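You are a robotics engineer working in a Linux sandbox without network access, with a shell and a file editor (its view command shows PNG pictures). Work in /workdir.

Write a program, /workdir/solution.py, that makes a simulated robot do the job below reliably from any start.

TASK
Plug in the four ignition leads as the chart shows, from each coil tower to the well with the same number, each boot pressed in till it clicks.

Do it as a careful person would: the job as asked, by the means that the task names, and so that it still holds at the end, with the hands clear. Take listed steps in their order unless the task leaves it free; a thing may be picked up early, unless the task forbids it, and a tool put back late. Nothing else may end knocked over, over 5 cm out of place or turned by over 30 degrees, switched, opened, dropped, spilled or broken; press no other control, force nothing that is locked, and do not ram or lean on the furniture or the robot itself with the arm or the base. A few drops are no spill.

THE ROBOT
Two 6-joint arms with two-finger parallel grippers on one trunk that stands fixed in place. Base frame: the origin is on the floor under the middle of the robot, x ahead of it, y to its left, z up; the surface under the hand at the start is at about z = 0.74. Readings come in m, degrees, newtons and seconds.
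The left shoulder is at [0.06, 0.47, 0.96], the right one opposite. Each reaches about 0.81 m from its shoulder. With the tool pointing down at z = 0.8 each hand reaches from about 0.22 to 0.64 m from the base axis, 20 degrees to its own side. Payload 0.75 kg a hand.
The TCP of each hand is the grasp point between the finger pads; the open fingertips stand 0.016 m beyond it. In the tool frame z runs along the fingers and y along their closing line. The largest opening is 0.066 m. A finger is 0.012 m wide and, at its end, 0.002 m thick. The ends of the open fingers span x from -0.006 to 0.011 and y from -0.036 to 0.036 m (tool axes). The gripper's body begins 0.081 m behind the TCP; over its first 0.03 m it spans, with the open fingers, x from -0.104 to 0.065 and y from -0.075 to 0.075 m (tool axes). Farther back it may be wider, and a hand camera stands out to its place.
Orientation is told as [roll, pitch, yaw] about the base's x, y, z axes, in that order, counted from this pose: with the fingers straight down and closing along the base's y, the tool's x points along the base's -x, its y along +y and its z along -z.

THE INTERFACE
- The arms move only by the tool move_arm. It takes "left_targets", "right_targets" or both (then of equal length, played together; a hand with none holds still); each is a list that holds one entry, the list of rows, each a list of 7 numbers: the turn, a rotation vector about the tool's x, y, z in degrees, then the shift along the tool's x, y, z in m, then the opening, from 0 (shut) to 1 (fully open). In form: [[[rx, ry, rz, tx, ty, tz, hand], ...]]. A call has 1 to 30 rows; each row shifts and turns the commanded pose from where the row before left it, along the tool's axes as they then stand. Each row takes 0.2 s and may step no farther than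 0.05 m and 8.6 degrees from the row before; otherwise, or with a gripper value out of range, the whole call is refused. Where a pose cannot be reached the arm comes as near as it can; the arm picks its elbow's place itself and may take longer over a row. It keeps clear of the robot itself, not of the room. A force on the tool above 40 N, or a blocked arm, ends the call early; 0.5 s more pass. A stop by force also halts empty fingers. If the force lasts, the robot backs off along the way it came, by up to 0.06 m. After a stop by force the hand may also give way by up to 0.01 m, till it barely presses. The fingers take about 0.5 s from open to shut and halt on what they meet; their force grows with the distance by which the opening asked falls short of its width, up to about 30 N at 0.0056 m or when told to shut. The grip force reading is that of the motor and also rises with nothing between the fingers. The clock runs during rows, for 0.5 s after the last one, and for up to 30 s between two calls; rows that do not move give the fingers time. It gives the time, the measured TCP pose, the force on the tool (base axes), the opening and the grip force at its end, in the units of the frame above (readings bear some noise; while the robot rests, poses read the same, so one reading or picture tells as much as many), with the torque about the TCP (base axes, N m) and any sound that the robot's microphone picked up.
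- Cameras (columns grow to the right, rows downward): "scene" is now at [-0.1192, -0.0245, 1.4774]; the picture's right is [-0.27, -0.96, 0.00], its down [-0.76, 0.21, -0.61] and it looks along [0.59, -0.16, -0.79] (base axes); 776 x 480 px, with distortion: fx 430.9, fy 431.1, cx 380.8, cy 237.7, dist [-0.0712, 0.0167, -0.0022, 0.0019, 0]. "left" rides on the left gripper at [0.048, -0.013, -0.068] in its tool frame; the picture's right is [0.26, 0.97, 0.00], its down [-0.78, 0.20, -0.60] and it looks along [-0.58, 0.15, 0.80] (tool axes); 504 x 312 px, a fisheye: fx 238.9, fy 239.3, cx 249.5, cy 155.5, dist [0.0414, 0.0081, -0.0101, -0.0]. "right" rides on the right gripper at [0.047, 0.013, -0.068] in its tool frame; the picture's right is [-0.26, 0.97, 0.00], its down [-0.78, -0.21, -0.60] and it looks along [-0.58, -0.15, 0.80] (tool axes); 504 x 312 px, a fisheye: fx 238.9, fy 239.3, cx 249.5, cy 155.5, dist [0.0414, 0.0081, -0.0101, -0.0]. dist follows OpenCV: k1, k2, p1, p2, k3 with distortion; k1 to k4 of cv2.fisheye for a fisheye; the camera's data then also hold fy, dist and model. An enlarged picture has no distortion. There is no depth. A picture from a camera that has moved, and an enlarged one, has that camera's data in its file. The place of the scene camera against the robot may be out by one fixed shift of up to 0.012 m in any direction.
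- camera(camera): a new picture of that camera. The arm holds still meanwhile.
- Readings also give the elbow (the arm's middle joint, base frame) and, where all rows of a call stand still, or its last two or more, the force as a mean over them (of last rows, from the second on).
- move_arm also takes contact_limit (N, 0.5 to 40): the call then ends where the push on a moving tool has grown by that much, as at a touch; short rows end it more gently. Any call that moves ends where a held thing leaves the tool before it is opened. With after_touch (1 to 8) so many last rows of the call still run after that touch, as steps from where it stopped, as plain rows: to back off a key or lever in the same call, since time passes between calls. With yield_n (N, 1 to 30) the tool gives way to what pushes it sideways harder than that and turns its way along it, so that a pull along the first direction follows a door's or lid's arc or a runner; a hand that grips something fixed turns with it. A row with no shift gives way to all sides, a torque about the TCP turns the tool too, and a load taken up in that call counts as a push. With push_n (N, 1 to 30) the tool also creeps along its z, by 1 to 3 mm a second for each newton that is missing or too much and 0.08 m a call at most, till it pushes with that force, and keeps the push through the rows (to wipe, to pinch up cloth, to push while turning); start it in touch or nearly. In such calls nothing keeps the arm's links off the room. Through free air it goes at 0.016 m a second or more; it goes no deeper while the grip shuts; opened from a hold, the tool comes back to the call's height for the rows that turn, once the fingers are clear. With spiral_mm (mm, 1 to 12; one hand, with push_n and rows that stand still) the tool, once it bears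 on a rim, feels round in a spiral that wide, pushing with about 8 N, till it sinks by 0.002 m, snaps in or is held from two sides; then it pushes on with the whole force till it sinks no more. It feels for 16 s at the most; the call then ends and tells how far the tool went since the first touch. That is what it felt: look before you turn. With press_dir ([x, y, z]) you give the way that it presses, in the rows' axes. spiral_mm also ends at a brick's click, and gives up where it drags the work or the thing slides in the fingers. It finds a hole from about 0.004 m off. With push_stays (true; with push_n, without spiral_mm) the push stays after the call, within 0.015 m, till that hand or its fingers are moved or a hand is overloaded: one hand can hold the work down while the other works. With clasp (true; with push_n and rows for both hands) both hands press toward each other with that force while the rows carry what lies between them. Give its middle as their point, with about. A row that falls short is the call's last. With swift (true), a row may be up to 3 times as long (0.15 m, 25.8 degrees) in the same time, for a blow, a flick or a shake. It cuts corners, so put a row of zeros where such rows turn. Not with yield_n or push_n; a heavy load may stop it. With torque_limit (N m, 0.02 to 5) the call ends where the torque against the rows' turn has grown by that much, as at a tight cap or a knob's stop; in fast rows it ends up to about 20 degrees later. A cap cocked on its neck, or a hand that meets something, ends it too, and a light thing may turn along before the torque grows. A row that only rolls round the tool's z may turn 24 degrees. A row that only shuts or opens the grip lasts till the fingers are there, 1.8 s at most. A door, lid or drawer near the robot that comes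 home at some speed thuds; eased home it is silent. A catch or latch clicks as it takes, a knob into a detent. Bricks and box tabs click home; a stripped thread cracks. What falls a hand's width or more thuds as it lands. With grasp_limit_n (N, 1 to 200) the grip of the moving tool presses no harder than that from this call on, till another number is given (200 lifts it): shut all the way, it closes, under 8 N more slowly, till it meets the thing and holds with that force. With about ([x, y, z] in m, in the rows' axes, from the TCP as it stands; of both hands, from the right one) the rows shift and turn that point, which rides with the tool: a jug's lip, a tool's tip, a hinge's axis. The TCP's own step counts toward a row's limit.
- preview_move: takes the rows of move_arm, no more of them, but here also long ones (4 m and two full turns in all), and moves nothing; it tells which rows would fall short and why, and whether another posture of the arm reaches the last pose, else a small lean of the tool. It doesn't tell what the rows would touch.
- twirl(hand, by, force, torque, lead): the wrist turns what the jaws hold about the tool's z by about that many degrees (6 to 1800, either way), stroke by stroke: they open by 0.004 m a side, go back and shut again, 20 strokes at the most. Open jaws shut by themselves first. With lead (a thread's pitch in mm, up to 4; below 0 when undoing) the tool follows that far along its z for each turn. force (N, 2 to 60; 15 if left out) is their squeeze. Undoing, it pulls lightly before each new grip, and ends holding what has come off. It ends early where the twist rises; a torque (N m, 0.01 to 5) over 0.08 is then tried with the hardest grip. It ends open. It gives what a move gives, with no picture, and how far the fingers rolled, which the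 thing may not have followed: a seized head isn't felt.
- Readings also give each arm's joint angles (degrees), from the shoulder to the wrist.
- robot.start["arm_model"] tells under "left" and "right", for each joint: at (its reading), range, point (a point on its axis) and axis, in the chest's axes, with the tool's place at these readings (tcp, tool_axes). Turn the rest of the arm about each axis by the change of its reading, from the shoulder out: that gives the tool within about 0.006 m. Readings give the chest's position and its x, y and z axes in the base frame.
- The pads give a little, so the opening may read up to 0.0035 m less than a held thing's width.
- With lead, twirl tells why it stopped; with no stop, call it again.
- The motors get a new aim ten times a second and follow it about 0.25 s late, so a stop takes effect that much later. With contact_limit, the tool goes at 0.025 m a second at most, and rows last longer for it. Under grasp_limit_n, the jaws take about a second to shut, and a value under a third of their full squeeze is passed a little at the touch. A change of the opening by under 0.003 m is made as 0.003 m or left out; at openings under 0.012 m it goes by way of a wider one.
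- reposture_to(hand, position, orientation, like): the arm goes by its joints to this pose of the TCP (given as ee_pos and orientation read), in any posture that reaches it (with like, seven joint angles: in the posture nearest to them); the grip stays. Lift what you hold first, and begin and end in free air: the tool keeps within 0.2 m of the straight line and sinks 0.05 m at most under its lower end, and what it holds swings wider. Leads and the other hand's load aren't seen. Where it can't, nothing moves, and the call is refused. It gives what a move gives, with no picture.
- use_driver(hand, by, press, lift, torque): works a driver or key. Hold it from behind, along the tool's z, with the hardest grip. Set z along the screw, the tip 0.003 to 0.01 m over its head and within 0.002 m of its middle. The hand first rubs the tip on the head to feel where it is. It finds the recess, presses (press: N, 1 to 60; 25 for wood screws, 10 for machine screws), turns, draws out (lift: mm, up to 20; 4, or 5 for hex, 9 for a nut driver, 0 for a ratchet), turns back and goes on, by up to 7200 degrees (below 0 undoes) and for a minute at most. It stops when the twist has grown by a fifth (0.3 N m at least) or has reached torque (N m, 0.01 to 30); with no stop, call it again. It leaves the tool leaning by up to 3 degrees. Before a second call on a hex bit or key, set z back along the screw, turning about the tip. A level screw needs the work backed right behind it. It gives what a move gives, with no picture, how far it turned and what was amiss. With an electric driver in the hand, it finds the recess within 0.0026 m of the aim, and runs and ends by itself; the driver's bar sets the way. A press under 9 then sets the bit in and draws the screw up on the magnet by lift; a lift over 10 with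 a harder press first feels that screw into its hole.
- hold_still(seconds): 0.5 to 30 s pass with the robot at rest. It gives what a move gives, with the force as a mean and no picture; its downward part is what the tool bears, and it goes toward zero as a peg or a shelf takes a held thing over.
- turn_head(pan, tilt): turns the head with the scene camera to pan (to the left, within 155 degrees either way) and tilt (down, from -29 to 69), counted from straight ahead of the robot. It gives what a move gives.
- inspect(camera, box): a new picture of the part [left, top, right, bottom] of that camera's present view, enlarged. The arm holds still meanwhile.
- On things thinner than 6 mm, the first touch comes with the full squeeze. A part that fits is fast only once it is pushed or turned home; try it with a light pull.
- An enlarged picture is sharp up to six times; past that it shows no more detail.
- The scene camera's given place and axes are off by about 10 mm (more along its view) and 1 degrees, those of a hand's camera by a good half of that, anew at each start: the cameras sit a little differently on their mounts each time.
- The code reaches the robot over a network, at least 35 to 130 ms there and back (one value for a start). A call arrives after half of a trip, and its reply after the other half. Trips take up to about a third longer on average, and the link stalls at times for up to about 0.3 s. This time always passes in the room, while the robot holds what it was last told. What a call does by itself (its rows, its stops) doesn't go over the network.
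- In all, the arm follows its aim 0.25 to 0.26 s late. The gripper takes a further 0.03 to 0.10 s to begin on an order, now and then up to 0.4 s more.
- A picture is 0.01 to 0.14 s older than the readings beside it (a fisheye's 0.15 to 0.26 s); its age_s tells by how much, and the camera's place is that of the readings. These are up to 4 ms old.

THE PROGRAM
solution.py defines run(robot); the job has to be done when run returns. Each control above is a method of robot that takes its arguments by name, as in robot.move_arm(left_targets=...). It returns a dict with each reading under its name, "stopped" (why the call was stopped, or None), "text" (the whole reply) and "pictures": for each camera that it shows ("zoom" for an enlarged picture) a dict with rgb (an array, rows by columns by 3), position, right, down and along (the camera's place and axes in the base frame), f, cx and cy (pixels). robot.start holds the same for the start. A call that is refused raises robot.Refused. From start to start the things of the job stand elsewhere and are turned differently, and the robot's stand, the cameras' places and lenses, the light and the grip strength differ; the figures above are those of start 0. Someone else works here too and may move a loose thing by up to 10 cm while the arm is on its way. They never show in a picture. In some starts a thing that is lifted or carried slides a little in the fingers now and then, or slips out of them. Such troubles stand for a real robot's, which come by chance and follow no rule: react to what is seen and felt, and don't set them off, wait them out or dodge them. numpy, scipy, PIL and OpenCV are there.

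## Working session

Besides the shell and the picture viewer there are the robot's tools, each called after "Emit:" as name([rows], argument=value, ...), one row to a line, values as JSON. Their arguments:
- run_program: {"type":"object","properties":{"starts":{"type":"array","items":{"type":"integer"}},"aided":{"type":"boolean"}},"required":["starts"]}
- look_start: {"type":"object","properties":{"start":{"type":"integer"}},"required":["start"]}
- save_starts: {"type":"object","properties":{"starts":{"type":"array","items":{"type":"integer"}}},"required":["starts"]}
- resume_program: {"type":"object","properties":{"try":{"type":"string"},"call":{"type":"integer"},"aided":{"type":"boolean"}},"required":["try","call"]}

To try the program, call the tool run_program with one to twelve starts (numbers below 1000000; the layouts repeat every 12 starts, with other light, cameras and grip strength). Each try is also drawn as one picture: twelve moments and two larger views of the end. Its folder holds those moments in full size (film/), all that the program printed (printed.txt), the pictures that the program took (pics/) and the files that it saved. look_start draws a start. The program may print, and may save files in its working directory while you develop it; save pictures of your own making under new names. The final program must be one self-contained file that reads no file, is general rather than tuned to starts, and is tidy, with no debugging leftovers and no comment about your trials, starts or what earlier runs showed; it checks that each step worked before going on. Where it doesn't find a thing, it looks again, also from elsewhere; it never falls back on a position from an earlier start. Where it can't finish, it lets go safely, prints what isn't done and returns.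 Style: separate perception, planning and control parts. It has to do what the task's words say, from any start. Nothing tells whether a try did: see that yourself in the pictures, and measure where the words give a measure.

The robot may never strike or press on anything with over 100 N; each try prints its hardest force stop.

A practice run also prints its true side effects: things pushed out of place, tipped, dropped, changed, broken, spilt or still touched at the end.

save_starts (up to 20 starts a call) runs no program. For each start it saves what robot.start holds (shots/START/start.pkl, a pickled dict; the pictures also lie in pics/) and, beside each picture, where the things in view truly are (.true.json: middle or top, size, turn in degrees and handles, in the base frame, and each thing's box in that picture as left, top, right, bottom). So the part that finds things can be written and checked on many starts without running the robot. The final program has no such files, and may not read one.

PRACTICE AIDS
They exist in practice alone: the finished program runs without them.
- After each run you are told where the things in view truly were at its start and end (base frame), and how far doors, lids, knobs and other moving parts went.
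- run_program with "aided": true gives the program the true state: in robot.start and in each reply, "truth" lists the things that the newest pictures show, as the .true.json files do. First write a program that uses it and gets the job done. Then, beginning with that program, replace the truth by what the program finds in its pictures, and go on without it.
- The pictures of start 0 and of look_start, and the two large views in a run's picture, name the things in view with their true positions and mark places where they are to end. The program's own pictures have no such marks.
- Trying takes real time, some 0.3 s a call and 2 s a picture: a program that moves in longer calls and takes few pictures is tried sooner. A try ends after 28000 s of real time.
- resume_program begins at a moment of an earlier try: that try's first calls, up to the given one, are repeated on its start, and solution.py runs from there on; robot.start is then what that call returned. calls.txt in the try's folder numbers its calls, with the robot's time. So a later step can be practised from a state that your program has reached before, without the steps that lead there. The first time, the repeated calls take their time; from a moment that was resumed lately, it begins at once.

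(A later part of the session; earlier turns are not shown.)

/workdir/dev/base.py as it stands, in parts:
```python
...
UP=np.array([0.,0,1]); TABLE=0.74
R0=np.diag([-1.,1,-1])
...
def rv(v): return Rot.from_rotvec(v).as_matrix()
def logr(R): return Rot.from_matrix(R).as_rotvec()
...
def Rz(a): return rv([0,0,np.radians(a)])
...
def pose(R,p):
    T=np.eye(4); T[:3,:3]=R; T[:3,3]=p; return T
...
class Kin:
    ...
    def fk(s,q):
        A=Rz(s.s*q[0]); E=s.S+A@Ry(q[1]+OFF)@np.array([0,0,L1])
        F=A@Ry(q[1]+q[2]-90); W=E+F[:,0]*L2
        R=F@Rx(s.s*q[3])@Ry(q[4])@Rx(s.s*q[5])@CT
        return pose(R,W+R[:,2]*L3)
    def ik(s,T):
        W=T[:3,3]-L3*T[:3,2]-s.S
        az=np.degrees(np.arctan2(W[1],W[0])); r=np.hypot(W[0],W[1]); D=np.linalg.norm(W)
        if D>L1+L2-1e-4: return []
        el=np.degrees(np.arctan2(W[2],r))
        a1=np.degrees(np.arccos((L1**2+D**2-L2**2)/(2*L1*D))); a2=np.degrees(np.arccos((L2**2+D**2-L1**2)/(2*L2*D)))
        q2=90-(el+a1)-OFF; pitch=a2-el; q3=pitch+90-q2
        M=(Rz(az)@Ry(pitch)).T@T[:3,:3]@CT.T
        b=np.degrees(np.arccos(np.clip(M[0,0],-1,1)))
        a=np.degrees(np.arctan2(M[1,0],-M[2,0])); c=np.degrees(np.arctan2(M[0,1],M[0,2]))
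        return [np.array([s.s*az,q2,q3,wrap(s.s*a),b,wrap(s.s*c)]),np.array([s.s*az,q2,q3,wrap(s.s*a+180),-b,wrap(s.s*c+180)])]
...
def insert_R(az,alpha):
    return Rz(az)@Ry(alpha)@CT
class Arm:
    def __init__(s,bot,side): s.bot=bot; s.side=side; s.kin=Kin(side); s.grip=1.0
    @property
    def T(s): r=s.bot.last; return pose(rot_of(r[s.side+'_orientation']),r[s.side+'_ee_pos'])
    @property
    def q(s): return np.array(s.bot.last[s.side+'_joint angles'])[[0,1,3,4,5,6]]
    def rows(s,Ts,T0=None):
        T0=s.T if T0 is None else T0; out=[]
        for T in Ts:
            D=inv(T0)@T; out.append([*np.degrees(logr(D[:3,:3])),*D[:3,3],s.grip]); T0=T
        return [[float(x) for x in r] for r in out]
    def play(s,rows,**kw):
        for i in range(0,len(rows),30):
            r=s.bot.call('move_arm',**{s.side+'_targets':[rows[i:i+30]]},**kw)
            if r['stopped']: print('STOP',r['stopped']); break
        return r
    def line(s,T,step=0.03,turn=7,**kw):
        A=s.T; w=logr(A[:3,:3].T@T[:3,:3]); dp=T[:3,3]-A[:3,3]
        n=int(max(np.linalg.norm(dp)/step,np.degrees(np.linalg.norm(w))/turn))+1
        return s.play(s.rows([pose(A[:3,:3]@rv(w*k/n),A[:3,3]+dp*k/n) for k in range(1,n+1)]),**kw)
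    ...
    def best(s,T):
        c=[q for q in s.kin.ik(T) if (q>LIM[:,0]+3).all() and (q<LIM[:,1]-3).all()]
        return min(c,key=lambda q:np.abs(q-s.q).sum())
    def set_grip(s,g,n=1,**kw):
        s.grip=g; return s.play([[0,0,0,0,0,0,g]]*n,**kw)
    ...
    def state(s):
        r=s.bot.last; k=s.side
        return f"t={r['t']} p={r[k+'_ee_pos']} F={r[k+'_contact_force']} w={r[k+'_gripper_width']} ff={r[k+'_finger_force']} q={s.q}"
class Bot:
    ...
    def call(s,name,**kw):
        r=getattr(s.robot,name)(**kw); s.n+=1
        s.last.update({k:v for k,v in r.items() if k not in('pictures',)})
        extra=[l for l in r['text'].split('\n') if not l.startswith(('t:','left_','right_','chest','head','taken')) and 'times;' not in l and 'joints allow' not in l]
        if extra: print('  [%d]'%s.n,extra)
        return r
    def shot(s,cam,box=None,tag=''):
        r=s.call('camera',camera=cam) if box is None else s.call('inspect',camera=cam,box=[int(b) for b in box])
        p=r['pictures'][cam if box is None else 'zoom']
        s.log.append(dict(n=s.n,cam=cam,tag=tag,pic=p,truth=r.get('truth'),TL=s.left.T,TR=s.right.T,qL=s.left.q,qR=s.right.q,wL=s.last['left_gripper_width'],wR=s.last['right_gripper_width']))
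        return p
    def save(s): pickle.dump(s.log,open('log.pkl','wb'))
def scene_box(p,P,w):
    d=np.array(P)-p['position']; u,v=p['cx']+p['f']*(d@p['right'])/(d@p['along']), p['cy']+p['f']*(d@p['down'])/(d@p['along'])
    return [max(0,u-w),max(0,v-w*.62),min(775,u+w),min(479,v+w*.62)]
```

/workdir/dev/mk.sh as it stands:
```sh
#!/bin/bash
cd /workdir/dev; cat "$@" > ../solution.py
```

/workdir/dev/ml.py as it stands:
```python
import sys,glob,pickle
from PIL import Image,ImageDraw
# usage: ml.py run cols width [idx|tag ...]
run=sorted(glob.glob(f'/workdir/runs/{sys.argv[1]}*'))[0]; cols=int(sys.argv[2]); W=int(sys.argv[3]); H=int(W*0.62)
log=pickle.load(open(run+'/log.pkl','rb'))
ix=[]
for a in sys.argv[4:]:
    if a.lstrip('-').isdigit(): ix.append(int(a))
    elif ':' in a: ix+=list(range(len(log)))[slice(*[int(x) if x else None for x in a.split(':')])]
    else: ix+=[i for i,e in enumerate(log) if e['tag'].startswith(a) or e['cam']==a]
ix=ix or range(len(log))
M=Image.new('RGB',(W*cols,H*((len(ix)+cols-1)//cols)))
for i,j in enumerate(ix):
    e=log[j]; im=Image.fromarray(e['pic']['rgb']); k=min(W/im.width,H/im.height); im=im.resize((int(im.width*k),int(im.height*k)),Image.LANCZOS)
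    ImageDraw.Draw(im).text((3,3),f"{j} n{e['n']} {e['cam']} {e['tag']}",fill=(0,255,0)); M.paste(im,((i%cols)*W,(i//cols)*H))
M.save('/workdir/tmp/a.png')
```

```bash
cd /workdir/dev && ls ../runs; python3 ml.py 005 3 504 1 2 3 4: 
```

```text
002_start0
003_start0
004_start0
005_start0
005_start1
005_start5
```

View /workdir/tmp/a.png

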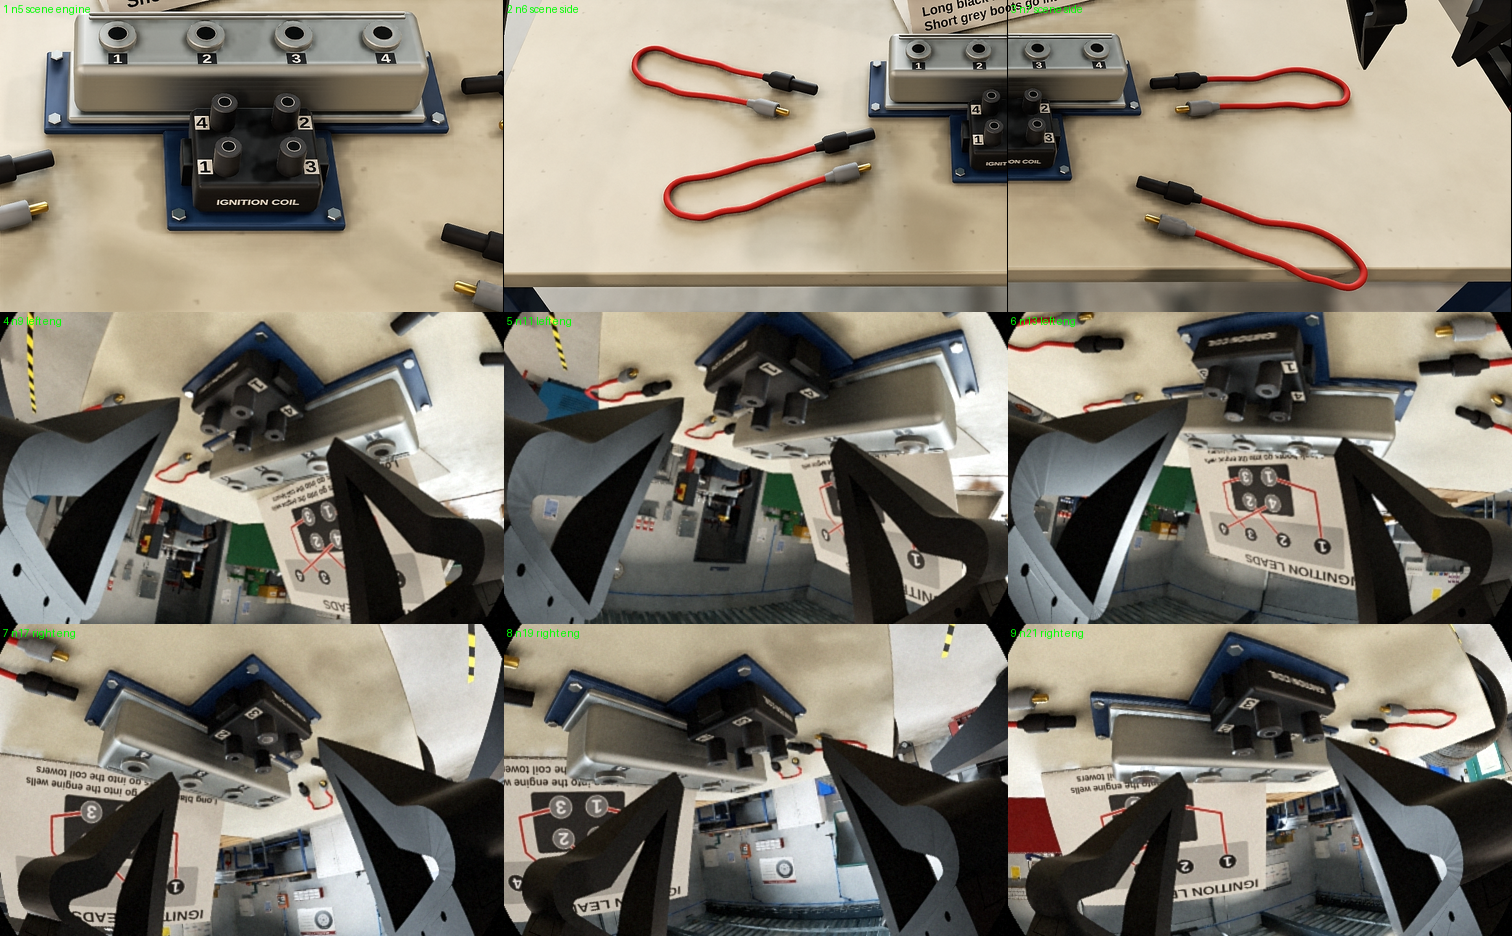

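```bash
cd /workdir/dev && cat > cam.py <<'E'
class Cam:
    def __init__(s,p):
        s.rgb=p['rgb']; s.f=np.array([p['f'],p.get('fy',p['f'])]); s.c=np.array([p['cx'],p['cy']])
        s.dist=np.asarray(p['dist'],float) if 'dist' in p else None; s.fish=p.get('model')=='fisheye'
        U,_,Vt=np.linalg.svd(np.column_stack([p['right'],p['down'],p['along']]))
        s.T=pose(U@Vt,p['position'])
    def px(s,X):
        X=np.asarray(X,float); x,y,z=X[...,0],X[...,1],X[...,2]
        if s.fish:
            r=np.hypot(x,y)+1e-12; t=np.arctan2(r,z); t2=t*t; k=s.dist
            g=t*(1+t2*(k[0]+t2*(k[1]+t2*(k[2]+t2*k[3]))))/r; a,b=x*g,y*g
        else:
            a,b=x/z,y/z
            if s.dist is not None:
                k1,k2,p1,p2,k3=s.dist; r2=a*a+b*b; g=1+r2*(k1+r2*(k2+r2*k3))
                a,b=a*g+2*p1*a*b+p2*(r2+2*a*a),b*g+p1*(r2+2*b*b)+2*p2*a*b
        return np.stack([a,b],-1)*s.f+s.c
    def proj(s,P,T=None):
        T=s.T if T is None else T
        return s.px((np.asarray(P,float)-T[:3,3])@T[:3,:3])
    def dirs(s,uv):
        m=(np.asarray(uv,float)-s.c)/s.f
        if s.fish:
            r=np.linalg.norm(m,axis=-1)+1e-12; t=r.copy(); k=s.dist
            for _ in range(8): t2=t*t; t=r/(1+t2*(k[0]+t2*(k[1]+t2*(k[2]+t2*k[3]))))
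            return np.concatenate([m*(np.sin(t)/r)[...,None],np.cos(t)[...,None]],-1)
        X=np.concatenate([m,np.ones(m.shape[:-1]+(1,))],-1)
        if s.dist is not None:
            for _ in range(10): X[...,:2]+=(np.asarray(uv,float)-s.px(X))/s.f
        return X/np.linalg.norm(X,axis=-1,keepdims=True)
    def on_plane(s,uv,z):
        d=s.dirs(uv)@s.T[:3,:3].T
        return s.T[:3,3]+d*((z-s.T[2,3])/d[...,2])[...,None]
def nudge(T,x): return pose(T[:3,:3]@rv(x[:3]),T[:3,3]+T[:3,:3]@x[3:6])
E
cat > sfm.py <<'E'
exec(open('base.py').read()); exec(open('cam.py').read())
np.set_printoptions(precision=4,suppress=True)
log=pickle.load(open('../runs/005_start0/log.pkl','rb'))
k=776/504
obs={1:{n:(u*k,v*k) for n,(u,v) in dict(W1=(118,34),W2=(206,34),W3=(294,34),W4=(382,34),T4=(224,102),T2=(287,102),T1=(228,146),T3=(293,146),BL=(56,56),FL=(55,119),FR=(439,119),CL=(178,214),CR=(334,214)).items()},
4:dict(T1=(241,98),T4=(273,124),T3=(210,119),T2=(242,135),W1=(383,140),W2=(314,155),W3=(268,163),W4=(234,168),CL=(264,22),CR=(188,76),FL=(410,52),BL=(424,95)),
7:dict(T3=(266,114),T2=(234,138),T1=(298,132),T4=(265,149),W4=(134,143),W3=(193,156),W2=(237,166),W1=(269,174),CR=(253,42),CL=(315,93),FR=(112,57),BR=(92,96))}
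def model(g):
    w,hw,tx,tp,ty,ht,bx,by,cx,cy,hb=g
    return dict(W1=(0,1.5*w,hw),W2=(0,.5*w,hw),W3=(0,-.5*w,hw),W4=(0,-1.5*w,hw),T4=(tx+tp/2,ty/2,ht),T2=(tx+tp/2,-ty/2,ht),T1=(tx-tp/2,ty/2,ht),T3=(tx-tp/2,-ty/2,ht),BL=(bx,by,hb),FL=(-bx,by,hb),BR=(bx,-by,hb),FR=(-bx,-by,hb),CL=(cx,cy,hb),CR=(cx,-cy,hb))
cams={i:Cam(log[i]['pic']) for i in obs}
def res(x):
    M=model(x[:11]); E=pose(Rz(x[13]),[x[11],x[12],TABLE]); r=[(x[10]-0.012)*300]
    for j,i in enumerate(obs):
        d=x[14+6*j:20+6*j]; T=nudge(cams[i].T,d)
        r+=list(d/([.017]*3+[.01]*3 if i==1 else [.06]*3+[.01]*3))
        for n,uv in obs[i].items(): r+=list(cams[i].proj(E[:3,:3]@M[n]+E[:3,3],T)-uv)
    return np.array(r)
x0=np.r_[.065,.06,-.1,.04,.04,.06,.035,.14,-.15,.05,.012,.55,-.1,0,np.zeros(18)]
s=least_squares(res,x0,loss='soft_l1'); print(s.x[:14],s.x[14:].reshape(3,6),np.std(s.fun))
E
python3 sfm.py
```

```text
[ 0.0699  0.0742 -0.0869  0.0438  0.0481  0.0677  0.0355  0.1565 -0.1304
  0.0595  0.0117  0.5703 -0.0995  0.6531] [[-0.0119 -0.0103 -0.0068 -0.0058 -0.0212  0.0016]
 [-0.0477  0.0262 -0.0488 -0.0022  0.0039  0.0008]
 [-0.0342 -0.0163 -0.0342  0.0041 -0.0144 -0.0047]] 1.2924964980312927
```

```bash
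cd /workdir/dev && cat > aid.py <<'E'
def boots(b,kind):
    return [t for t in b.last['truth'] if t['name'].startswith(kind)]
def near(b,kind,P):
    return min(boots(b,kind),key=lambda t:np.linalg.norm(np.array(t['centre'])-P))
def show(t): return (t['centre'],t.get('yaw'),t.get('tilt'))
def zoom(b,P,w,tag=''):
    if not hasattr(b,'sp'): b.sp=b.shot('scene')
    return b.shot('scene',scene_box(b.sp,P,w),tag)
E
cat > e3.py <<'E'
def run(robot):
    np.set_printoptions(precision=3,suppress=True)
    b=Bot(robot); L,R=b.left,b.right; L.grip=0
    W=np.array([0.5691,0.0054,0.814])
    zoom(b,W+UP*0.05,100)
    for h in (0.02,0.008,0.008):
        t=near(b,'long',L.T[:3,3]); print(show(t),show(near(b,'short',L.T[:3,3])))
        L.line(pose(L.T[:3,:3],L.T[:3,3]+W+UP*(0.035+h)-t['centre']),step=0.01); print(L.state())
        b.shot('left')
    t=near(b,'long',L.T[:3,3]); print(show(t))
    zoom(b,W+UP*0.03,65)
    dn=L.T[:3,:3].T@-UP
    L.play([[0,0,0,0,0,0,0]]*5,push_n=20,spiral_mm=6,press_dir=[float(x) for x in dn]); print(L.state())
    b.shot('left'); zoom(b,W+UP*0.03,65); print(show(near(b,'long',W)),show(near(b,'short',W)))
    L.set_grip(0.55,2); print(L.state())
    b.shot('left'); print(show(near(b,'long',W)),show(near(b,'short',W)))
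    L.line(pose(L.T[:3,:3],L.T[:3,3]-L.T[:3,2]*0.10),step=0.02); b.call('hold_still',seconds=2)
    b.shot('left'); zoom(b,W+UP*0.08,130); print(show(near(b,'long',W)),show(near(b,'short',W)))
    b.save()
E
./mk.sh base.py cam.py aid.py e3.py
```

```text
(no output)
```

Emit:
resume_program(try="004_start0", call=25, aided=true)

```text
start 0: the program ran to its end; ended at 53 s after 18 calls; force stops 0; side effects: ig lead well is still touched; ig lead is still touched; picture: runs/006_start0/film.png
truly, at the start (base frame, m): ignition lead middle [0.588, 0.286, 0.745]; long plug boot middle [0.568, 0.162, 0.75], turned -21.0 degrees; short coil boot middle [0.529, 0.184, 0.749], turned -11.0 degrees; ignition lead middle [0.419, 0.201, 0.745]; long plug boot middle [0.478, 0.09, 0.75], turned 16.0 degrees; short coil boot middle [0.433, 0.084, 0.749], turned 26.0 degrees; ignition lead middle [0.338, -0.379, 0.745]; long plug boot middle [0.403, -0.272, 0.75], turned -22.0 degrees; short coil boot middle [0.359, -0.264, 0.749], turned -20.0 degrees; ignition lead middle [0.56, -0.444, 0.745]; long plug boot middle [0.568, -0.319, 0.75], turned 5.0 degrees; short coil boot middle [0.526, -0.332, 0.749], turned 14.0 degrees
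truly, at the end (base frame, m): ignition lead middle [0.591, 0.285, 0.745]; long plug boot middle [0.568, 0.162, 0.75], turned -19.0 degrees; short coil boot middle [0.549, 0.178, 0.749], turned 169.0 degrees; ignition lead middle [0.611, 0.15, 0.898]; long plug boot middle [0.514, 0.065, 0.879], turned 124.0 degrees; short coil boot middle [0.6, 0.102, 0.764], turned 133.0 degrees; ignition lead middle [0.338, -0.379, 0.745]; long plug boot middle [0.403, -0.272, 0.75], turned -22.0 degrees; short coil boot middle [0.359, -0.264, 0.749], turned -20.0 degrees; ignition lead middle [0.56, -0.444, 0.745]; long plug boot middle [0.568, -0.319, 0.75], turned 5.0 degrees; short coil boot middle [0.526, -0.332, 0.749], turned 14.0 degrees; ignition chart middle [0.804, -0.159, 0.873], turned -71.0 degrees
([0.519, 0.078, 0.888], 121.0, 2) ([0.56, 0.095, 0.863], 121.0, 12)
t=26.6 p=[0.5693, 0.0119, 0.8816] F=[-3.5, 2.8, -0.9] w=0.0179 ff=30.5 q=[  35.2   48.2   65.  -122.1  -28.6  106.4]
([0.569, 0.011, 0.865], 122.0, 1) ([0.605, 0.03, 0.84], 121.0, 13)
t=27.5 p=[0.5696, 0.0068, 0.8733] F=[-4.7, 1.9, 0.2] w=0.0193 ff=30.4 q=[  35.6   49.8   63.6 -122.3  -28.5  106.7]
([0.569, 0.006, 0.856], 122.0, 1) ([0.609, 0.023, 0.83], 122.0, 13)
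t=28.3 p=[0.5705, 0.0065, 0.8741] F=[-3.2, 1.8, -0.4] w=0.0196 ff=29.5 q=[  35.6   49.8   63.4 -122.5  -28.5  107.1]
([0.57, 0.006, 0.857], 122.0, 1)
  [10] ['the left tool went since the first touch: [-0.0017, 0.0062, -0.0012]']
t=46.4 p=[0.5698, 0.0113, 0.8645] F=[0.7, 1.2, 9.9] w=0.0196 ff=30.0 q=[  35.5   49.2   68.2 -110.   -24.2   94.1]
([0.571, 0.01, 0.849], 126.0, 0) ([0.608, 0.029, 0.824], 127.0, 12)
  [13] ["left hand out of reach, approached as far as the arm can: row 1 (row 1: the arm can't take that pose from this posture; short by 0.0 m and 3.0 degrees)"]
t=48.4 p=[0.5696, 0.0111, 0.8645] F=[-0.3, 0.0, 0.2] w=0.0367 ff=1.0 q=[  35.5   49.2   68.1 -110.2  -24.3   94.3]
([0.562, 0.006, 0.85], 124.0, 40) ([0.629, 0.041, 0.764], 126.0, 31)
([0.514, 0.065, 0.879], 124.0, 49) ([0.6, 0.102, 0.764], 133.0, 32)
```

```bash
cd /workdir/dev && python3 ml.py 006 3 504 1 2 4:
```

```text
(no output)
```

View /workdir/tmp/a.png

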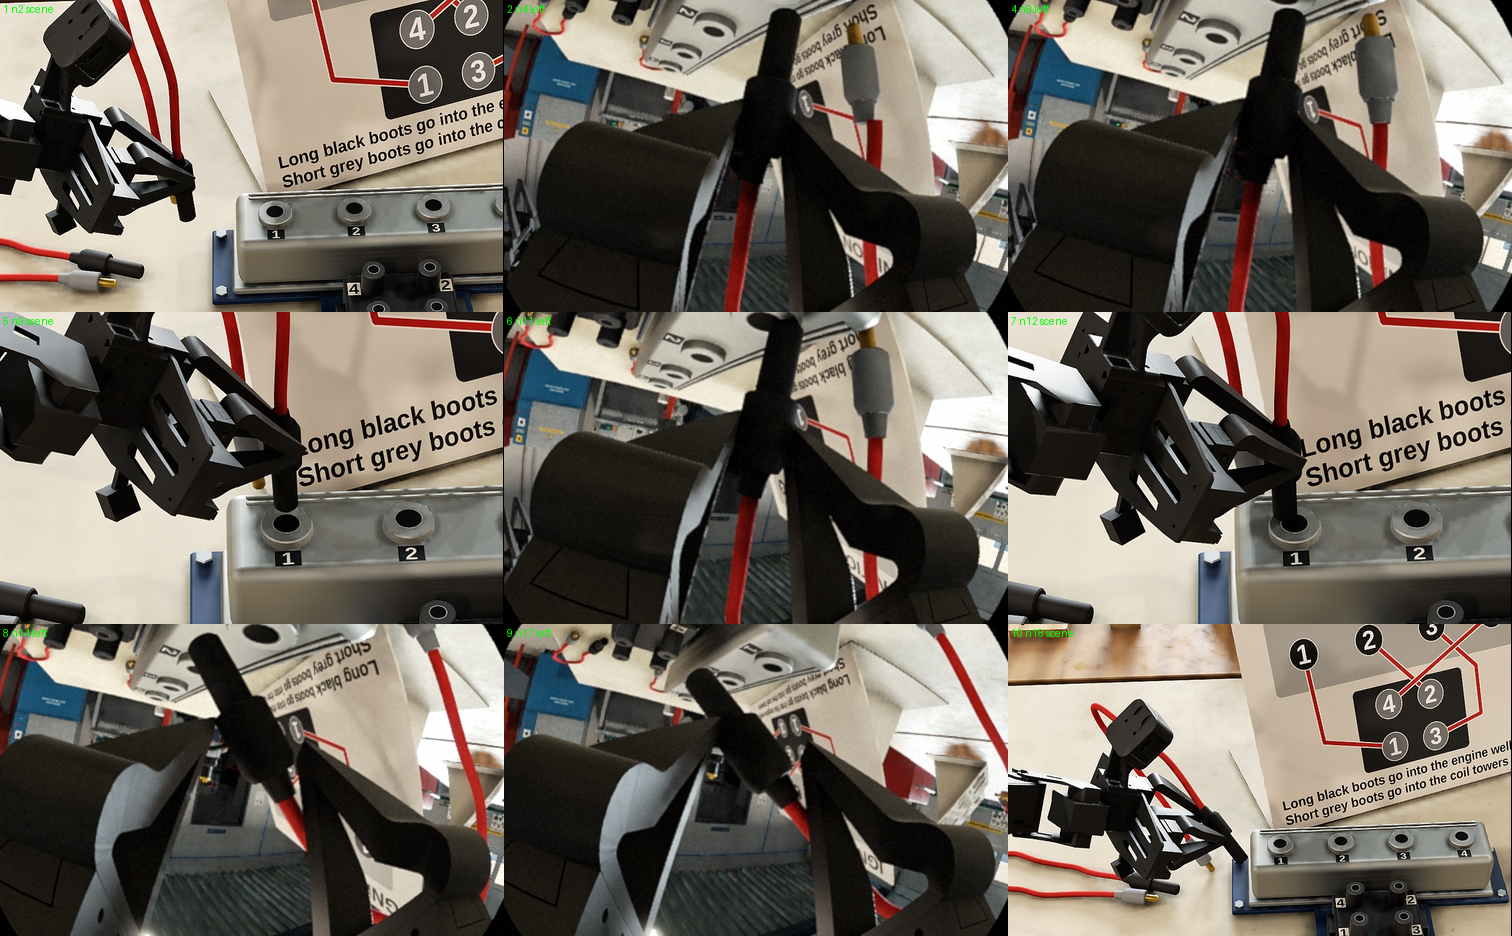

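```bash
cd /workdir/dev && cat > e3.py <<'E'
def run(robot):
    np.set_printoptions(precision=3,suppress=True)
    b=Bot(robot); L,R=b.left,b.right; L.grip=0
    W=np.array([0.565,0.0045,0.814])
    zoom(b,W+UP*0.05,100)
    for h in (0.02,0.008,0.005):
        t=near(b,'long',L.T[:3,3]); print(show(t),show(near(b,'short',L.T[:3,3])))
        L.line(pose(L.T[:3,:3],L.T[:3,3]+W+UP*(0.035+h)-t['centre']),step=0.01); print(L.state())
        b.shot('left')
    t=near(b,'long',L.T[:3,3]); print(show(t))
    zoom(b,W+UP*0.03,65)
    dn=L.T[:3,:3].T@-UP
    for k in range(6):
        L.play([[0,0,0,*[float(x) for x in dn*0.002],0]]*4); print(L.state())
        b.shot('left'); print(show(near(b,'long',W)),show(near(b,'short',W)))
        if b.last['left_contact_force'][2]>20: break
    zoom(b,W+UP*0.03,65)
    b.save()
E
./mk.sh base.py cam.py aid.py e3.py
```

```text
(no output)
```

Emit:
resume_program(try="004_start0", call=25, aided=true)

```text
start 0: the program ran to its end; ended at 37 s after 22 calls; force stops 0; side effects: ig lead well is still touched; picture: runs/007_start0/film.png
truly, at the start (base frame, m): ignition lead middle [0.588, 0.286, 0.745]; long plug boot middle [0.568, 0.162, 0.75], turned -21.0 degrees; short coil boot middle [0.529, 0.184, 0.749], turned -11.0 degrees; ignition lead middle [0.419, 0.201, 0.745]; long plug boot middle [0.478, 0.09, 0.75], turned 16.0 degrees; short coil boot middle [0.433, 0.084, 0.749], turned 26.0 degrees; ignition lead middle [0.338, -0.379, 0.745]; long plug boot middle [0.403, -0.272, 0.75], turned -22.0 degrees; short coil boot middle [0.359, -0.264, 0.749], turned -20.0 degrees; ignition lead middle [0.56, -0.444, 0.745]; long plug boot middle [0.568, -0.319, 0.75], turned 5.0 degrees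; short coil boot middle [0.526, -0.332, 0.749], turned 14.0 degrees
truly, at the end (base frame, m): ignition lead middle [0.591, 0.285, 0.745]; long plug boot middle [0.568, 0.162, 0.75], turned -19.0 degrees; short coil boot middle [0.549, 0.178, 0.749], turned 169.0 degrees; ignition lead middle [0.63, -0.023, 0.95]; long plug boot middle [0.573, -0.007, 0.849], turned 127.0 degrees; short coil boot middle [0.614, 0.002, 0.827], turned 120.0 degrees; ignition lead middle [0.338, -0.379, 0.745]; long plug boot middle [0.403, -0.272, 0.75], turned -22.0 degrees; short coil boot middle [0.359, -0.264, 0.749], turned -20.0 degrees; ignition lead middle [0.56, -0.444, 0.745]; long plug boot middle [0.568, -0.319, 0.75], turned 5.0 degrees; short coil boot middle [0.526, -0.332, 0.749], turned 14.0 degrees; ignition chart middle [0.804, -0.159, 0.873], turned -71.0 degrees
([0.519, 0.078, 0.888], 121.0, 2) ([0.561, 0.095, 0.863], 121.0, 12)
t=26.2 p=[0.5646, 0.0107, 0.8813] F=[-3.4, 2.7, -1.0] w=0.0168 ff=30.7 q=[  35.6   47.6   66.3 -121.2  -27.9  105.7]
([0.565, 0.01, 0.864], 121.0, 1) ([0.605, 0.023, 0.838], 120.0, 13)
t=27.1 p=[0.5648, 0.0061, 0.8749] F=[-4.7, 2.0, 0.3] w=0.0193 ff=30.5 q=[  35.9   48.9   65.1 -121.5  -27.9  106. ]
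([0.565, 0.005, 0.858], 122.0, 1) ([0.601, 0.026, 0.835], 121.0, 12)
t=27.9 p=[0.5661, 0.0056, 0.8713] F=[-2.5, 1.2, 0.0] w=0.0196 ff=29.5 q=[  35.9   49.4   64.7 -121.2  -27.7  106. ]
([0.566, 0.004, 0.854], 122.0, 1)
t=29.4 p=[0.5672, 0.0047, 0.8658] F=[-1.4, 1.2, 0.5] w=0.0196 ff=30.0 q=[  35.9   50.1   64.7 -119.3  -27.   103.9]
([0.567, 0.003, 0.849], 122.0, 1) ([0.6, 0.025, 0.835], 122.0, 11)
t=30.9 p=[0.568, 0.0036, 0.8658] F=[-4.8, 4.5, 6.9] w=0.0196 ff=30.3 q=[  35.9   50.4   64.6 -117.9  -26.8  102.5]
([0.568, 0.002, 0.849], 122.0, 2) ([0.6, 0.025, 0.835], 122.0, 11)
t=32.3 p=[0.5699, 0.0007, 0.8655] F=[-5.6, 4.9, 10.0] w=0.0196 ff=30.2 q=[  36.    51.    63.9 -116.1  -26.6  100.9]
([0.57, 0.0, 0.849], 123.0, 1) ([0.601, 0.024, 0.835], 122.0, 12)
t=33.7 p=[0.5712, -0.0019, 0.8654] F=[-4.9, 4.2, 14.2] w=0.0196 ff=29.8 q=[  36.    51.5   63.3 -114.5  -26.4   99.5]
([0.571, -0.002, 0.849], 124.0, 5) ([0.603, 0.022, 0.834], 122.0, 14)
t=35.2 p=[0.5728, -0.0051, 0.865] F=[-3.5, 3.6, 14.6] w=0.0196 ff=30.7 q=[  36.2   52.1   62.7 -112.9  -26.    98.1]
([0.572, -0.005, 0.849], 126.0, 9) ([0.604, 0.019, 0.834], 120.0, 18)
t=36.6 p=[0.5741, -0.0085, 0.8644] F=[-3.5, 1.8, 16.5] w=0.0196 ff=30.1 q=[  36.4   52.7   62.  -111.6  -25.6   96.8]
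([0.573, -0.007, 0.849], 127.0, 13) ([0.61, 0.009, 0.833], 118.0, 19)
```

```bash
cd /workdir/dev && python3 ml.py 007 3 504 5 7 -1
```

```text
(no output)
```

View /workdir/tmp/a.png

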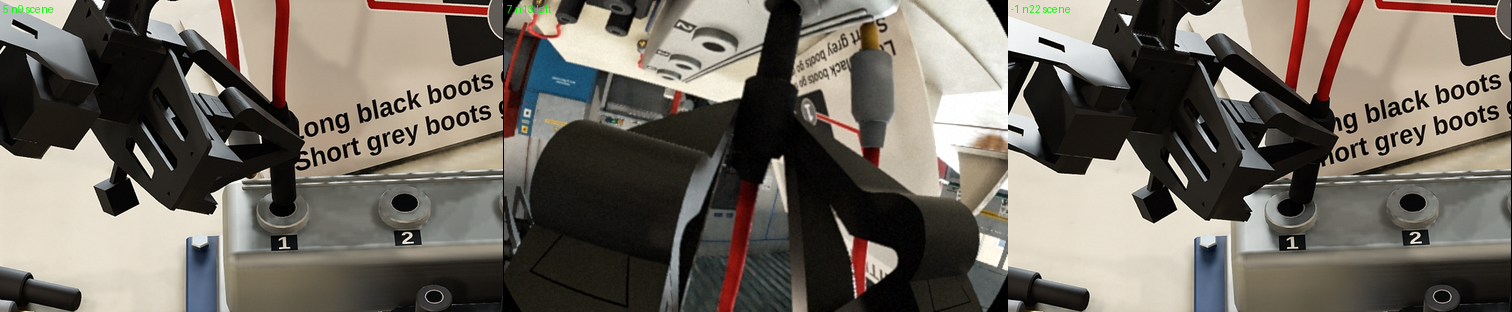

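```bash
cd /workdir/dev && python3 - <<'E'
import pickle,cv2,numpy as np
l=pickle.load(open('../runs/007_start0/log.pkl','rb'))
a=cv2.resize(l[5]['pic']['rgb'][180:400,330:720],None,fx=2,fy=2,interpolation=cv2.INTER_CUBIC)
l2=pickle.load(open('../runs/005_start1/log.pkl','rb'))
b=l2[1]['pic']['rgb']
M=np.zeros((481,780+776,3),np.uint8); M[:440,:780]=a; M[:b.shape[0],780:780+b.shape[1]]=b
cv2.imwrite('../tmp/a.png',M[...,::-1]); print({k:v for k,v in l[5]['pic'].items() if k!='rgb'})
E
```

```text
{'position': array([-0.1127, -0.0051,  1.4814]), 'right': array([-0.0539, -0.9985,  0.    ]), 'down': array([-0.765 ,  0.0413, -0.6427]), 'along': array([ 0.6418, -0.0347, -0.7661]), 'f': 2546.2, 'cx': 518.2, 'cy': 544.2, 'age_s': 0.029}
```

View /workdir/tmp/a.png

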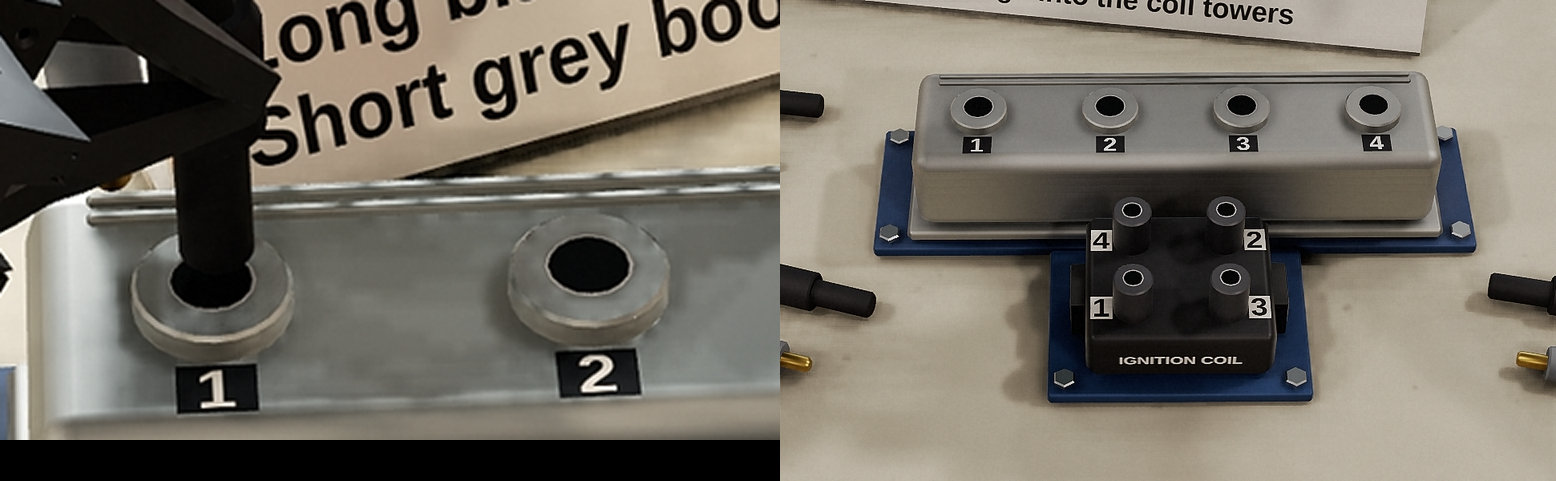

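```bash
cd /workdir/dev && python3 - <<'E'
s=open('base.py').read()
s=s.replace("s.kin=Kin(side); s.grip=1.0","s.kin=Kin(side); s.grip=1.0; s.cmd=None; s.hist=[]")
s=s.replace("""            if r['stopped']: print('STOP',r['stopped']); break
""","""            if s.cmd is not None:
                for w in rows[i:i+30]: s.cmd=s.cmd@pose(rv(np.radians(w[:3])),w[3:6])
                s.hist.append(dict(cmd=s.cmd,T=s.T,q=s.q,w=s.wrench,n=s.bot.n))
            if r['stopped']: break
""")
s=s.replace("""    def rows(s,Ts,T0=None):""","""    @property
    def wrench(s): r=s.bot.last; return np.r_[r[s.side+'_contact_force'],r[s.side+'_ft_torque']]
    def reposture(s,T,like=None):
        kw={} if like is None else dict(like=[float(x) for x in np.insert(like,2,0)])
        s.bot.call('reposture_to',hand=s.side,position=[float(x) for x in T[:3,3]],orientation=[float(x) for x in Rot.from_matrix(T[:3,:3]@R0).as_euler('xyz',degrees=True)],**kw); s.cmd=T
    def rows(s,Ts,T0=None):""")
s=s.replace("""    def ik(s,T):""","""    def jac(s,q):
        T=s.fk(q); J=np.zeros((6,6))
        for j in range(6):
            U=s.fk(q+0.01*np.eye(6)[j]); J[:,j]=np.r_[U[:3,3]-T[:3,3],logr(U[:3,:3]@T[:3,:3].T)]/np.radians(0.01)
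        return J
    def ik(s,T):""")
s=s.replace("def save(s): pickle.dump(s.log,open('log.pkl','wb'))","def save(s): pickle.dump(s.log,open('log.pkl','wb')); pickle.dump((s.left.hist,s.right.hist),open('hist.pkl','wb'))")
open('base.py','w').write(s)
E
cat > e4.py <<'E'
def run(robot):
    np.set_printoptions(precision=3,suppress=True)
    b=Bot(robot); L,R=b.left,b.right
    rng=np.random.default_rng(1)
    for A in (L,R): A.reposture(pose(R0,[0.30,-0.35*A.kin.s,1.08]))
    for A in (L,R):
        s=A.kin.s; A.grip=0
        def go(T,step=0.03,turn=7):
            C=A.cmd; w=logr(C[:3,:3].T@T[:3,:3]); dp=T[:3,3]-C[:3,3]
            n=int(max(np.linalg.norm(dp)/step,np.degrees(np.linalg.norm(w))/turn))+1
            A.play(A.rows([pose(C[:3,:3]@rv(w*k/n),C[:3,3]+dp*k/n) for k in range(1,n+1)],C))
        T=pose(insert_R(s*70,35),[0.52,-0.05*s,0.95]); q=A.best(T); A.reposture(T,q); print(A.q,q)
        for k in range(14):
            go(A.kin.fk(q+rng.normal(size=6)*[1,1,1,2,2,2]))
        go(T)
        for sg in (1,-1):
            for k in range(8): go(pose(T[:3,:3],A.cmd[:3,3]+sg*np.array([0.001,0,0.001]))); 
        T=pose(insert_R(s*70,70),[0.33,-0.02*s,0.90]); go(T); T[2,3]=0.765; go(T)
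        for k in range(7):
            T=T.copy(); T[2,3]-=0.006; go(T); print(A.state())
        for d in ([.008,0,0],[-.016,0,0],[.008,.008,0],[0,-.016,0]):
            T=T.copy(); T[:3,3]+=d; go(T)
        T=T.copy(); T[2,3]=0.95; go(T)
        A.reposture(pose(R0,[0.30,-0.35*A.kin.s,1.08]))
    b.save()
E
./mk.sh base.py cam.py aid.py e4.py
cat > idn.py <<'E'
exec(open('base.py').read()); import sys,glob
np.set_printoptions(precision=2,suppress=True,linewidth=200)
import matplotlib; matplotlib.use('Agg'); import matplotlib.pyplot as plt
fig,ax=plt.subplots(2,3,figsize=(14,7))
for run in sorted(glob.glob('../runs/%s*'%sys.argv[1])):
  H=pickle.load(open(run+'/hist.pkl','rb'))
  for side,h in zip(('left','right'),H):
    k=Kin(side); D=[];Q=[];Fr=[];prev=None
    for e in h:
        qc=min(k.ik(e['cmd']),key=lambda q:np.abs(q-e['q']).sum()); qm=min(k.ik(e['T']),key=lambda q:np.abs(q-e['q']).sum())
        D.append(qc-qm); Q.append(-k.jac(qm).T@e['w'])
    D=np.array(D);Q=np.array(Q)
    print(run,side,'K Nm/deg',np.array([np.polyfit(D[:,j],Q[:,j],1) for j in range(6)]).T.round(3).tolist(),'free dq range',D[:15].min(0),D[:15].max(0))
    for j in range(6): ax.flat[j].plot(D[:,j],Q[:,j],'.')
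plt.tight_layout(); plt.savefig('../tmp/a.png',dpi=80)
E
```

```text
(no output)
```

Emit:
run_program(starts=[0,6])

```text
start 0: the program ran to its end; ended at 91 s after 96 calls; force stops 4, the hardest at 46 N; side effects: none; picture: runs/008_start0/film.png
truly, at the start (base frame, m): ignition lead middle [0.588, 0.286, 0.745]; long plug boot middle [0.568, 0.162, 0.75], turned -21.0 degrees; short coil boot middle [0.529, 0.184, 0.749], turned -11.0 degrees; ignition lead middle [0.419, 0.201, 0.745]; long plug boot middle [0.478, 0.09, 0.75], turned 16.0 degrees; short coil boot middle [0.433, 0.084, 0.749], turned 26.0 degrees; ignition lead middle [0.338, -0.379, 0.745]; long plug boot middle [0.403, -0.272, 0.75], turned -22.0 degrees; short coil boot middle [0.359, -0.264, 0.749], turned -20.0 degrees; ignition lead middle [0.56, -0.444, 0.745]; long plug boot middle [0.568, -0.319, 0.75], turned 5.0 degrees; short coil boot middle [0.526, -0.332, 0.749], turned 14.0 degrees
truly, at the end (base frame, m): ignition lead middle [0.588, 0.286, 0.745]; long plug boot middle [0.568, 0.162, 0.75], turned -21.0 degrees; short coil boot middle [0.529, 0.184, 0.749], turned -11.0 degrees; ignition lead middle [0.419, 0.201, 0.745]; long plug boot middle [0.478, 0.09, 0.75], turned 16.0 degrees; short coil boot middle [0.433, 0.084, 0.749], turned 26.0 degrees; ignition lead middle [0.338, -0.379, 0.745]; long plug boot middle [0.403, -0.272, 0.75], turned -22.0 degrees; short coil boot middle [0.359, -0.264, 0.749], turned -20.0 degrees; ignition lead middle [0.56, -0.444, 0.745]; long plug boot middle [0.568, -0.319, 0.75], turned 5.0 degrees; short coil boot middle [0.526, -0.332, 0.749], turned 14.0 degrees
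est at 41 N']
  [68] ['stops so far: 2, the hardest at 41 N']
  [69] ['stops so far: 2, the hardest at 41 N']
  [70] ['stops so far: 2, the hardest at 41 N']
  [71] ['stops so far: 2, the hardest at 41 N']
  [72] ['stops so far: 2, the hardest at 41 N']
  [73] ['stops so far: 2, the hardest at 41 N']
  [74] ['stops so far: 2, the hardest at 41 N']
  [75] ['stops so far: 2, the hardest at 41 N']
  [76] ['stops so far: 2, the hardest at 41 N']
  [77] ['stops so far: 2, the hardest at 41 N']
  [78] ['stops so far: 2, the hardest at 41 N']
  [79] ['stops so far: 2, the hardest at 41 N']
  [80] ['stops so far: 2, the hardest at 41 N']
  [81] ['stops so far: 2, the hardest at 41 N']
  [82] ['stops so far: 2, the hardest at 41 N']
  [83] ['stops so far: 2, the hardest at 41 N']
  [84] ['stops so far: 2, the hardest at 41 N']
t=79.1 p=[0.3294, -0.0224, 0.7602] F=[-7.2, -13.0, 21.5] w=0.0 ff=23.4 q=[ 57.4  39.8  92.9   8.7  28.8 -19.5]
  [85] ['stops so far: 2, the hardest at 41 N']
t=79.9 p=[0.3294, -0.0224, 0.7601] F=[-9.5, -17.1, 29.5] w=0.0 ff=23.6 q=[ 57.4  39.7  93.1   8.8  28.4 -19.5]
  [86] ['stops so far: 3, the hardest at 46 N', 'stopped in row 1 (right hand): the force on the tool passed its limit at 46 N (the readings are from after the stop); the commanded pose is now the measured one']
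t=80.9 p=[0.3315, -0.0229, 0.7606] F=[0.0, -0.3, -0.3] w=0.0 ff=0.1 q=[ 57.2  39.7  93.2   8.7  28.1 -19.6]
  [87] ['stops so far: 3, the hardest at 46 N']
t=81.7 p=[0.3316, -0.0225, 0.7605] F=[-2.0, -4.4, 5.4] w=0.0 ff=0.1 q=[ 57.2  39.7  93.2   8.8  27.9 -19.7]
  [88] ['stops so far: 3, the hardest at 46 N']
t=82.4 p=[0.3318, -0.0223, 0.7603] F=[-6.5, -12.6, 17.7] w=0.0 ff=0.0 q=[ 57.2  39.8  93.2   8.9  27.9 -19.7]
  [89] ['stops so far: 3, the hardest at 46 N']
t=83.4 p=[0.3319, -0.0222, 0.7602] F=[-9.6, -18.3, 26.2] w=0.0 ff=0.0 q=[ 57.1  39.8  93.2   9.1  27.8 -20. ]
  [90] ['stops so far: 4, the hardest at 46 N', 'stopped in row 1 (right hand): the force on the tool passed its limit at 43 N (the readings are from after the stop); the commanded pose is now the measured one']
t=84.4 p=[0.3324, -0.0216, 0.7604] F=[-0.6, -0.2, 1.7] w=0.0 ff=0.7 q=[ 57.1  39.8  93.2   9.3  27.6 -20.3]
  [91] ['stops so far: 4, the hardest at 46 N']
  [92] ['stops so far: 4, the hardest at 46 N']
  [93] ['stops so far: 4, the hardest at 46 N']
  [94] ['stops so far: 4, the hardest at 46 N']
  [95] ['stops so far: 4, the hardest at 46 N']
  [96] ['stops so far: 4, the hardest at 46 N']

start 6: the program ran to its end; ended at 94 s after 96 calls; force stops 3, the hardest at 44 N; side effects: none; picture: runs/008_start6/film.png
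truly, at the start (base frame, m): ignition lead middle [0.549, 0.305, 0.745]; long plug boot middle [0.587, 0.185, 0.75], turned 6.0 degrees; short coil boot middle [0.543, 0.188, 0.749], turned 16.0 degrees; ignition lead middle [0.417, 0.215, 0.745]; long plug boot middle [0.427, 0.089, 0.75], turned -7.0 degrees; short coil boot middle [0.384, 0.102, 0.749], turned 3.0 degrees; ignition lead middle [0.317, -0.33, 0.745]; long plug boot middle [0.36, -0.211, 0.75], turned -11.0 degrees; short coil boot middle [0.315, -0.212, 0.749], turned -2.0 degrees; ignition lead middle [0.549, -0.439, 0.745]; long plug boot middle [0.501, -0.322, 0.75], turned 31.0 degrees; short coil boot middle [0.469, -0.353, 0.749], turned 40.0 degrees
truly, at the end (base frame, m): ignition lead middle [0.549, 0.305, 0.745]; long plug boot middle [0.587, 0.185, 0.75], turned 6.0 degrees; short coil boot middle [0.543, 0.188, 0.749], turned 16.0 degrees; ignition lead middle [0.417, 0.215, 0.745]; long plug boot middle [0.427, 0.089, 0.75], turned -7.0 degrees; short coil boot middle [0.384, 0.102, 0.749], turned 3.0 degrees; ignition lead middle [0.317, -0.33, 0.745]; long plug boot middle [0.36, -0.211, 0.75], turned -11.0 degrees; short coil boot middle [0.315, -0.212, 0.749], turned -2.0 degrees; ignition lead middle [0.549, -0.439, 0.745]; long plug boot middle [0.501, -0.322, 0.75], turned 31.0 degrees; short coil boot middle [0.469, -0.353, 0.749], turned 40.0 degrees
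hardest at 44 N']
  [68] ['stops so far: 1, the hardest at 44 N']
  [69] ['stops so far: 1, the hardest at 44 N']
  [70] ['stops so far: 1, the hardest at 44 N']
  [71] ['stops so far: 1, the hardest at 44 N']
  [72] ['stops so far: 1, the hardest at 44 N']
  [73] ['stops so far: 1, the hardest at 44 N']
  [74] ['stops so far: 1, the hardest at 44 N']
  [75] ['stops so far: 1, the hardest at 44 N']
  [76] ['stops so far: 1, the hardest at 44 N']
  [77] ['stops so far: 1, the hardest at 44 N']
  [78] ['stops so far: 1, the hardest at 44 N']
  [79] ['stops so far: 1, the hardest at 44 N']
  [80] ['stops so far: 1, the hardest at 44 N']
  [81] ['stops so far: 1, the hardest at 44 N']
  [82] ['stops so far: 1, the hardest at 44 N']
  [83] ['stops so far: 1, the hardest at 44 N']
  [84] ['stops so far: 1, the hardest at 44 N']
t=81.3 p=[0.3299, -0.024, 0.7603] F=[-3.4, -8.3, 12.3] w=0.0 ff=23.3 q=[ 57.3  39.6  93.3   8.5  28.5 -19.2]
  [85] ['stops so far: 1, the hardest at 44 N']
t=82.2 p=[0.3301, -0.024, 0.7601] F=[-7.8, -15.0, 24.7] w=0.0 ff=23.6 q=[ 57.2  39.6  93.3   8.7  28.4 -19.5]
  [86] ['stops so far: 2, the hardest at 44 N', 'stopped in row 1 (right hand): the force on the tool passed its limit at 41 N (the readings are from after the stop); the commanded pose is now the measured one']
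t=83.4 p=[0.33, -0.0236, 0.7603] F=[0.8, 1.1, 0.2] w=0.0 ff=23.9 q=[ 57.1  39.6  93.3   9.4  28.4 -20.1]
  [87] ['stops so far: 2, the hardest at 44 N']
t=84.2 p=[0.3303, -0.0234, 0.7603] F=[-2.2, -4.8, 5.6] w=0.0 ff=0.3 q=[ 57.2  39.6  93.3   8.9  28.3 -19.8]
  [88] ['stops so far: 2, the hardest at 44 N']
t=85.1 p=[0.3305, -0.0233, 0.7601] F=[-7.1, -11.7, 18.3] w=0.0004 ff=1.4 q=[ 57.2  39.7  93.3   8.9  28.2 -19.8]
  [89] ['stops so far: 2, the hardest at 44 N']
t=85.9 p=[0.3309, -0.0236, 0.76] F=[-8.7, -16.4, 25.9] w=0.0004 ff=1.3 q=[ 57.1  39.7  93.3   9.1  28.2 -20. ]
  [90] ['stops so far: 3, the hardest at 44 N', 'stopped in row 1 (right hand): the force on the tool passed its limit at 42 N (the readings are from after the stop); the commanded pose is now the measured one']
t=87.1 p=[0.3312, -0.0224, 0.7606] F=[0.2, 0.0, 1.2] w=0.0 ff=0.1 q=[ 57.1  39.7  93.3   9.8  27.9 -20.5]
  [91] ['stops so far: 3, the hardest at 44 N']
  [92] ['stops so far: 3, the hardest at 44 N']
  [93] ['stops so far: 3, the hardest at 44 N']
  [94] ['stops so far: 3, the hardest at 44 N']
  [95] ['stops so far: 3, the hardest at 44 N']
  [96] ['stops so far: 3, the hardest at 44 N']
```

```bash
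cd /workdir/dev && python3 idn.py 008
```

```text
Traceback (most recent call last):
  File "/workdir/dev/idn.py", line 3, in <module>
    import matplotlib; matplotlib.use('Agg'); import matplotlib.pyplot as plt
    ^^^^^^^^^^^^^^^^^
ModuleNotFoundError: No module named 'matplotlib'
```

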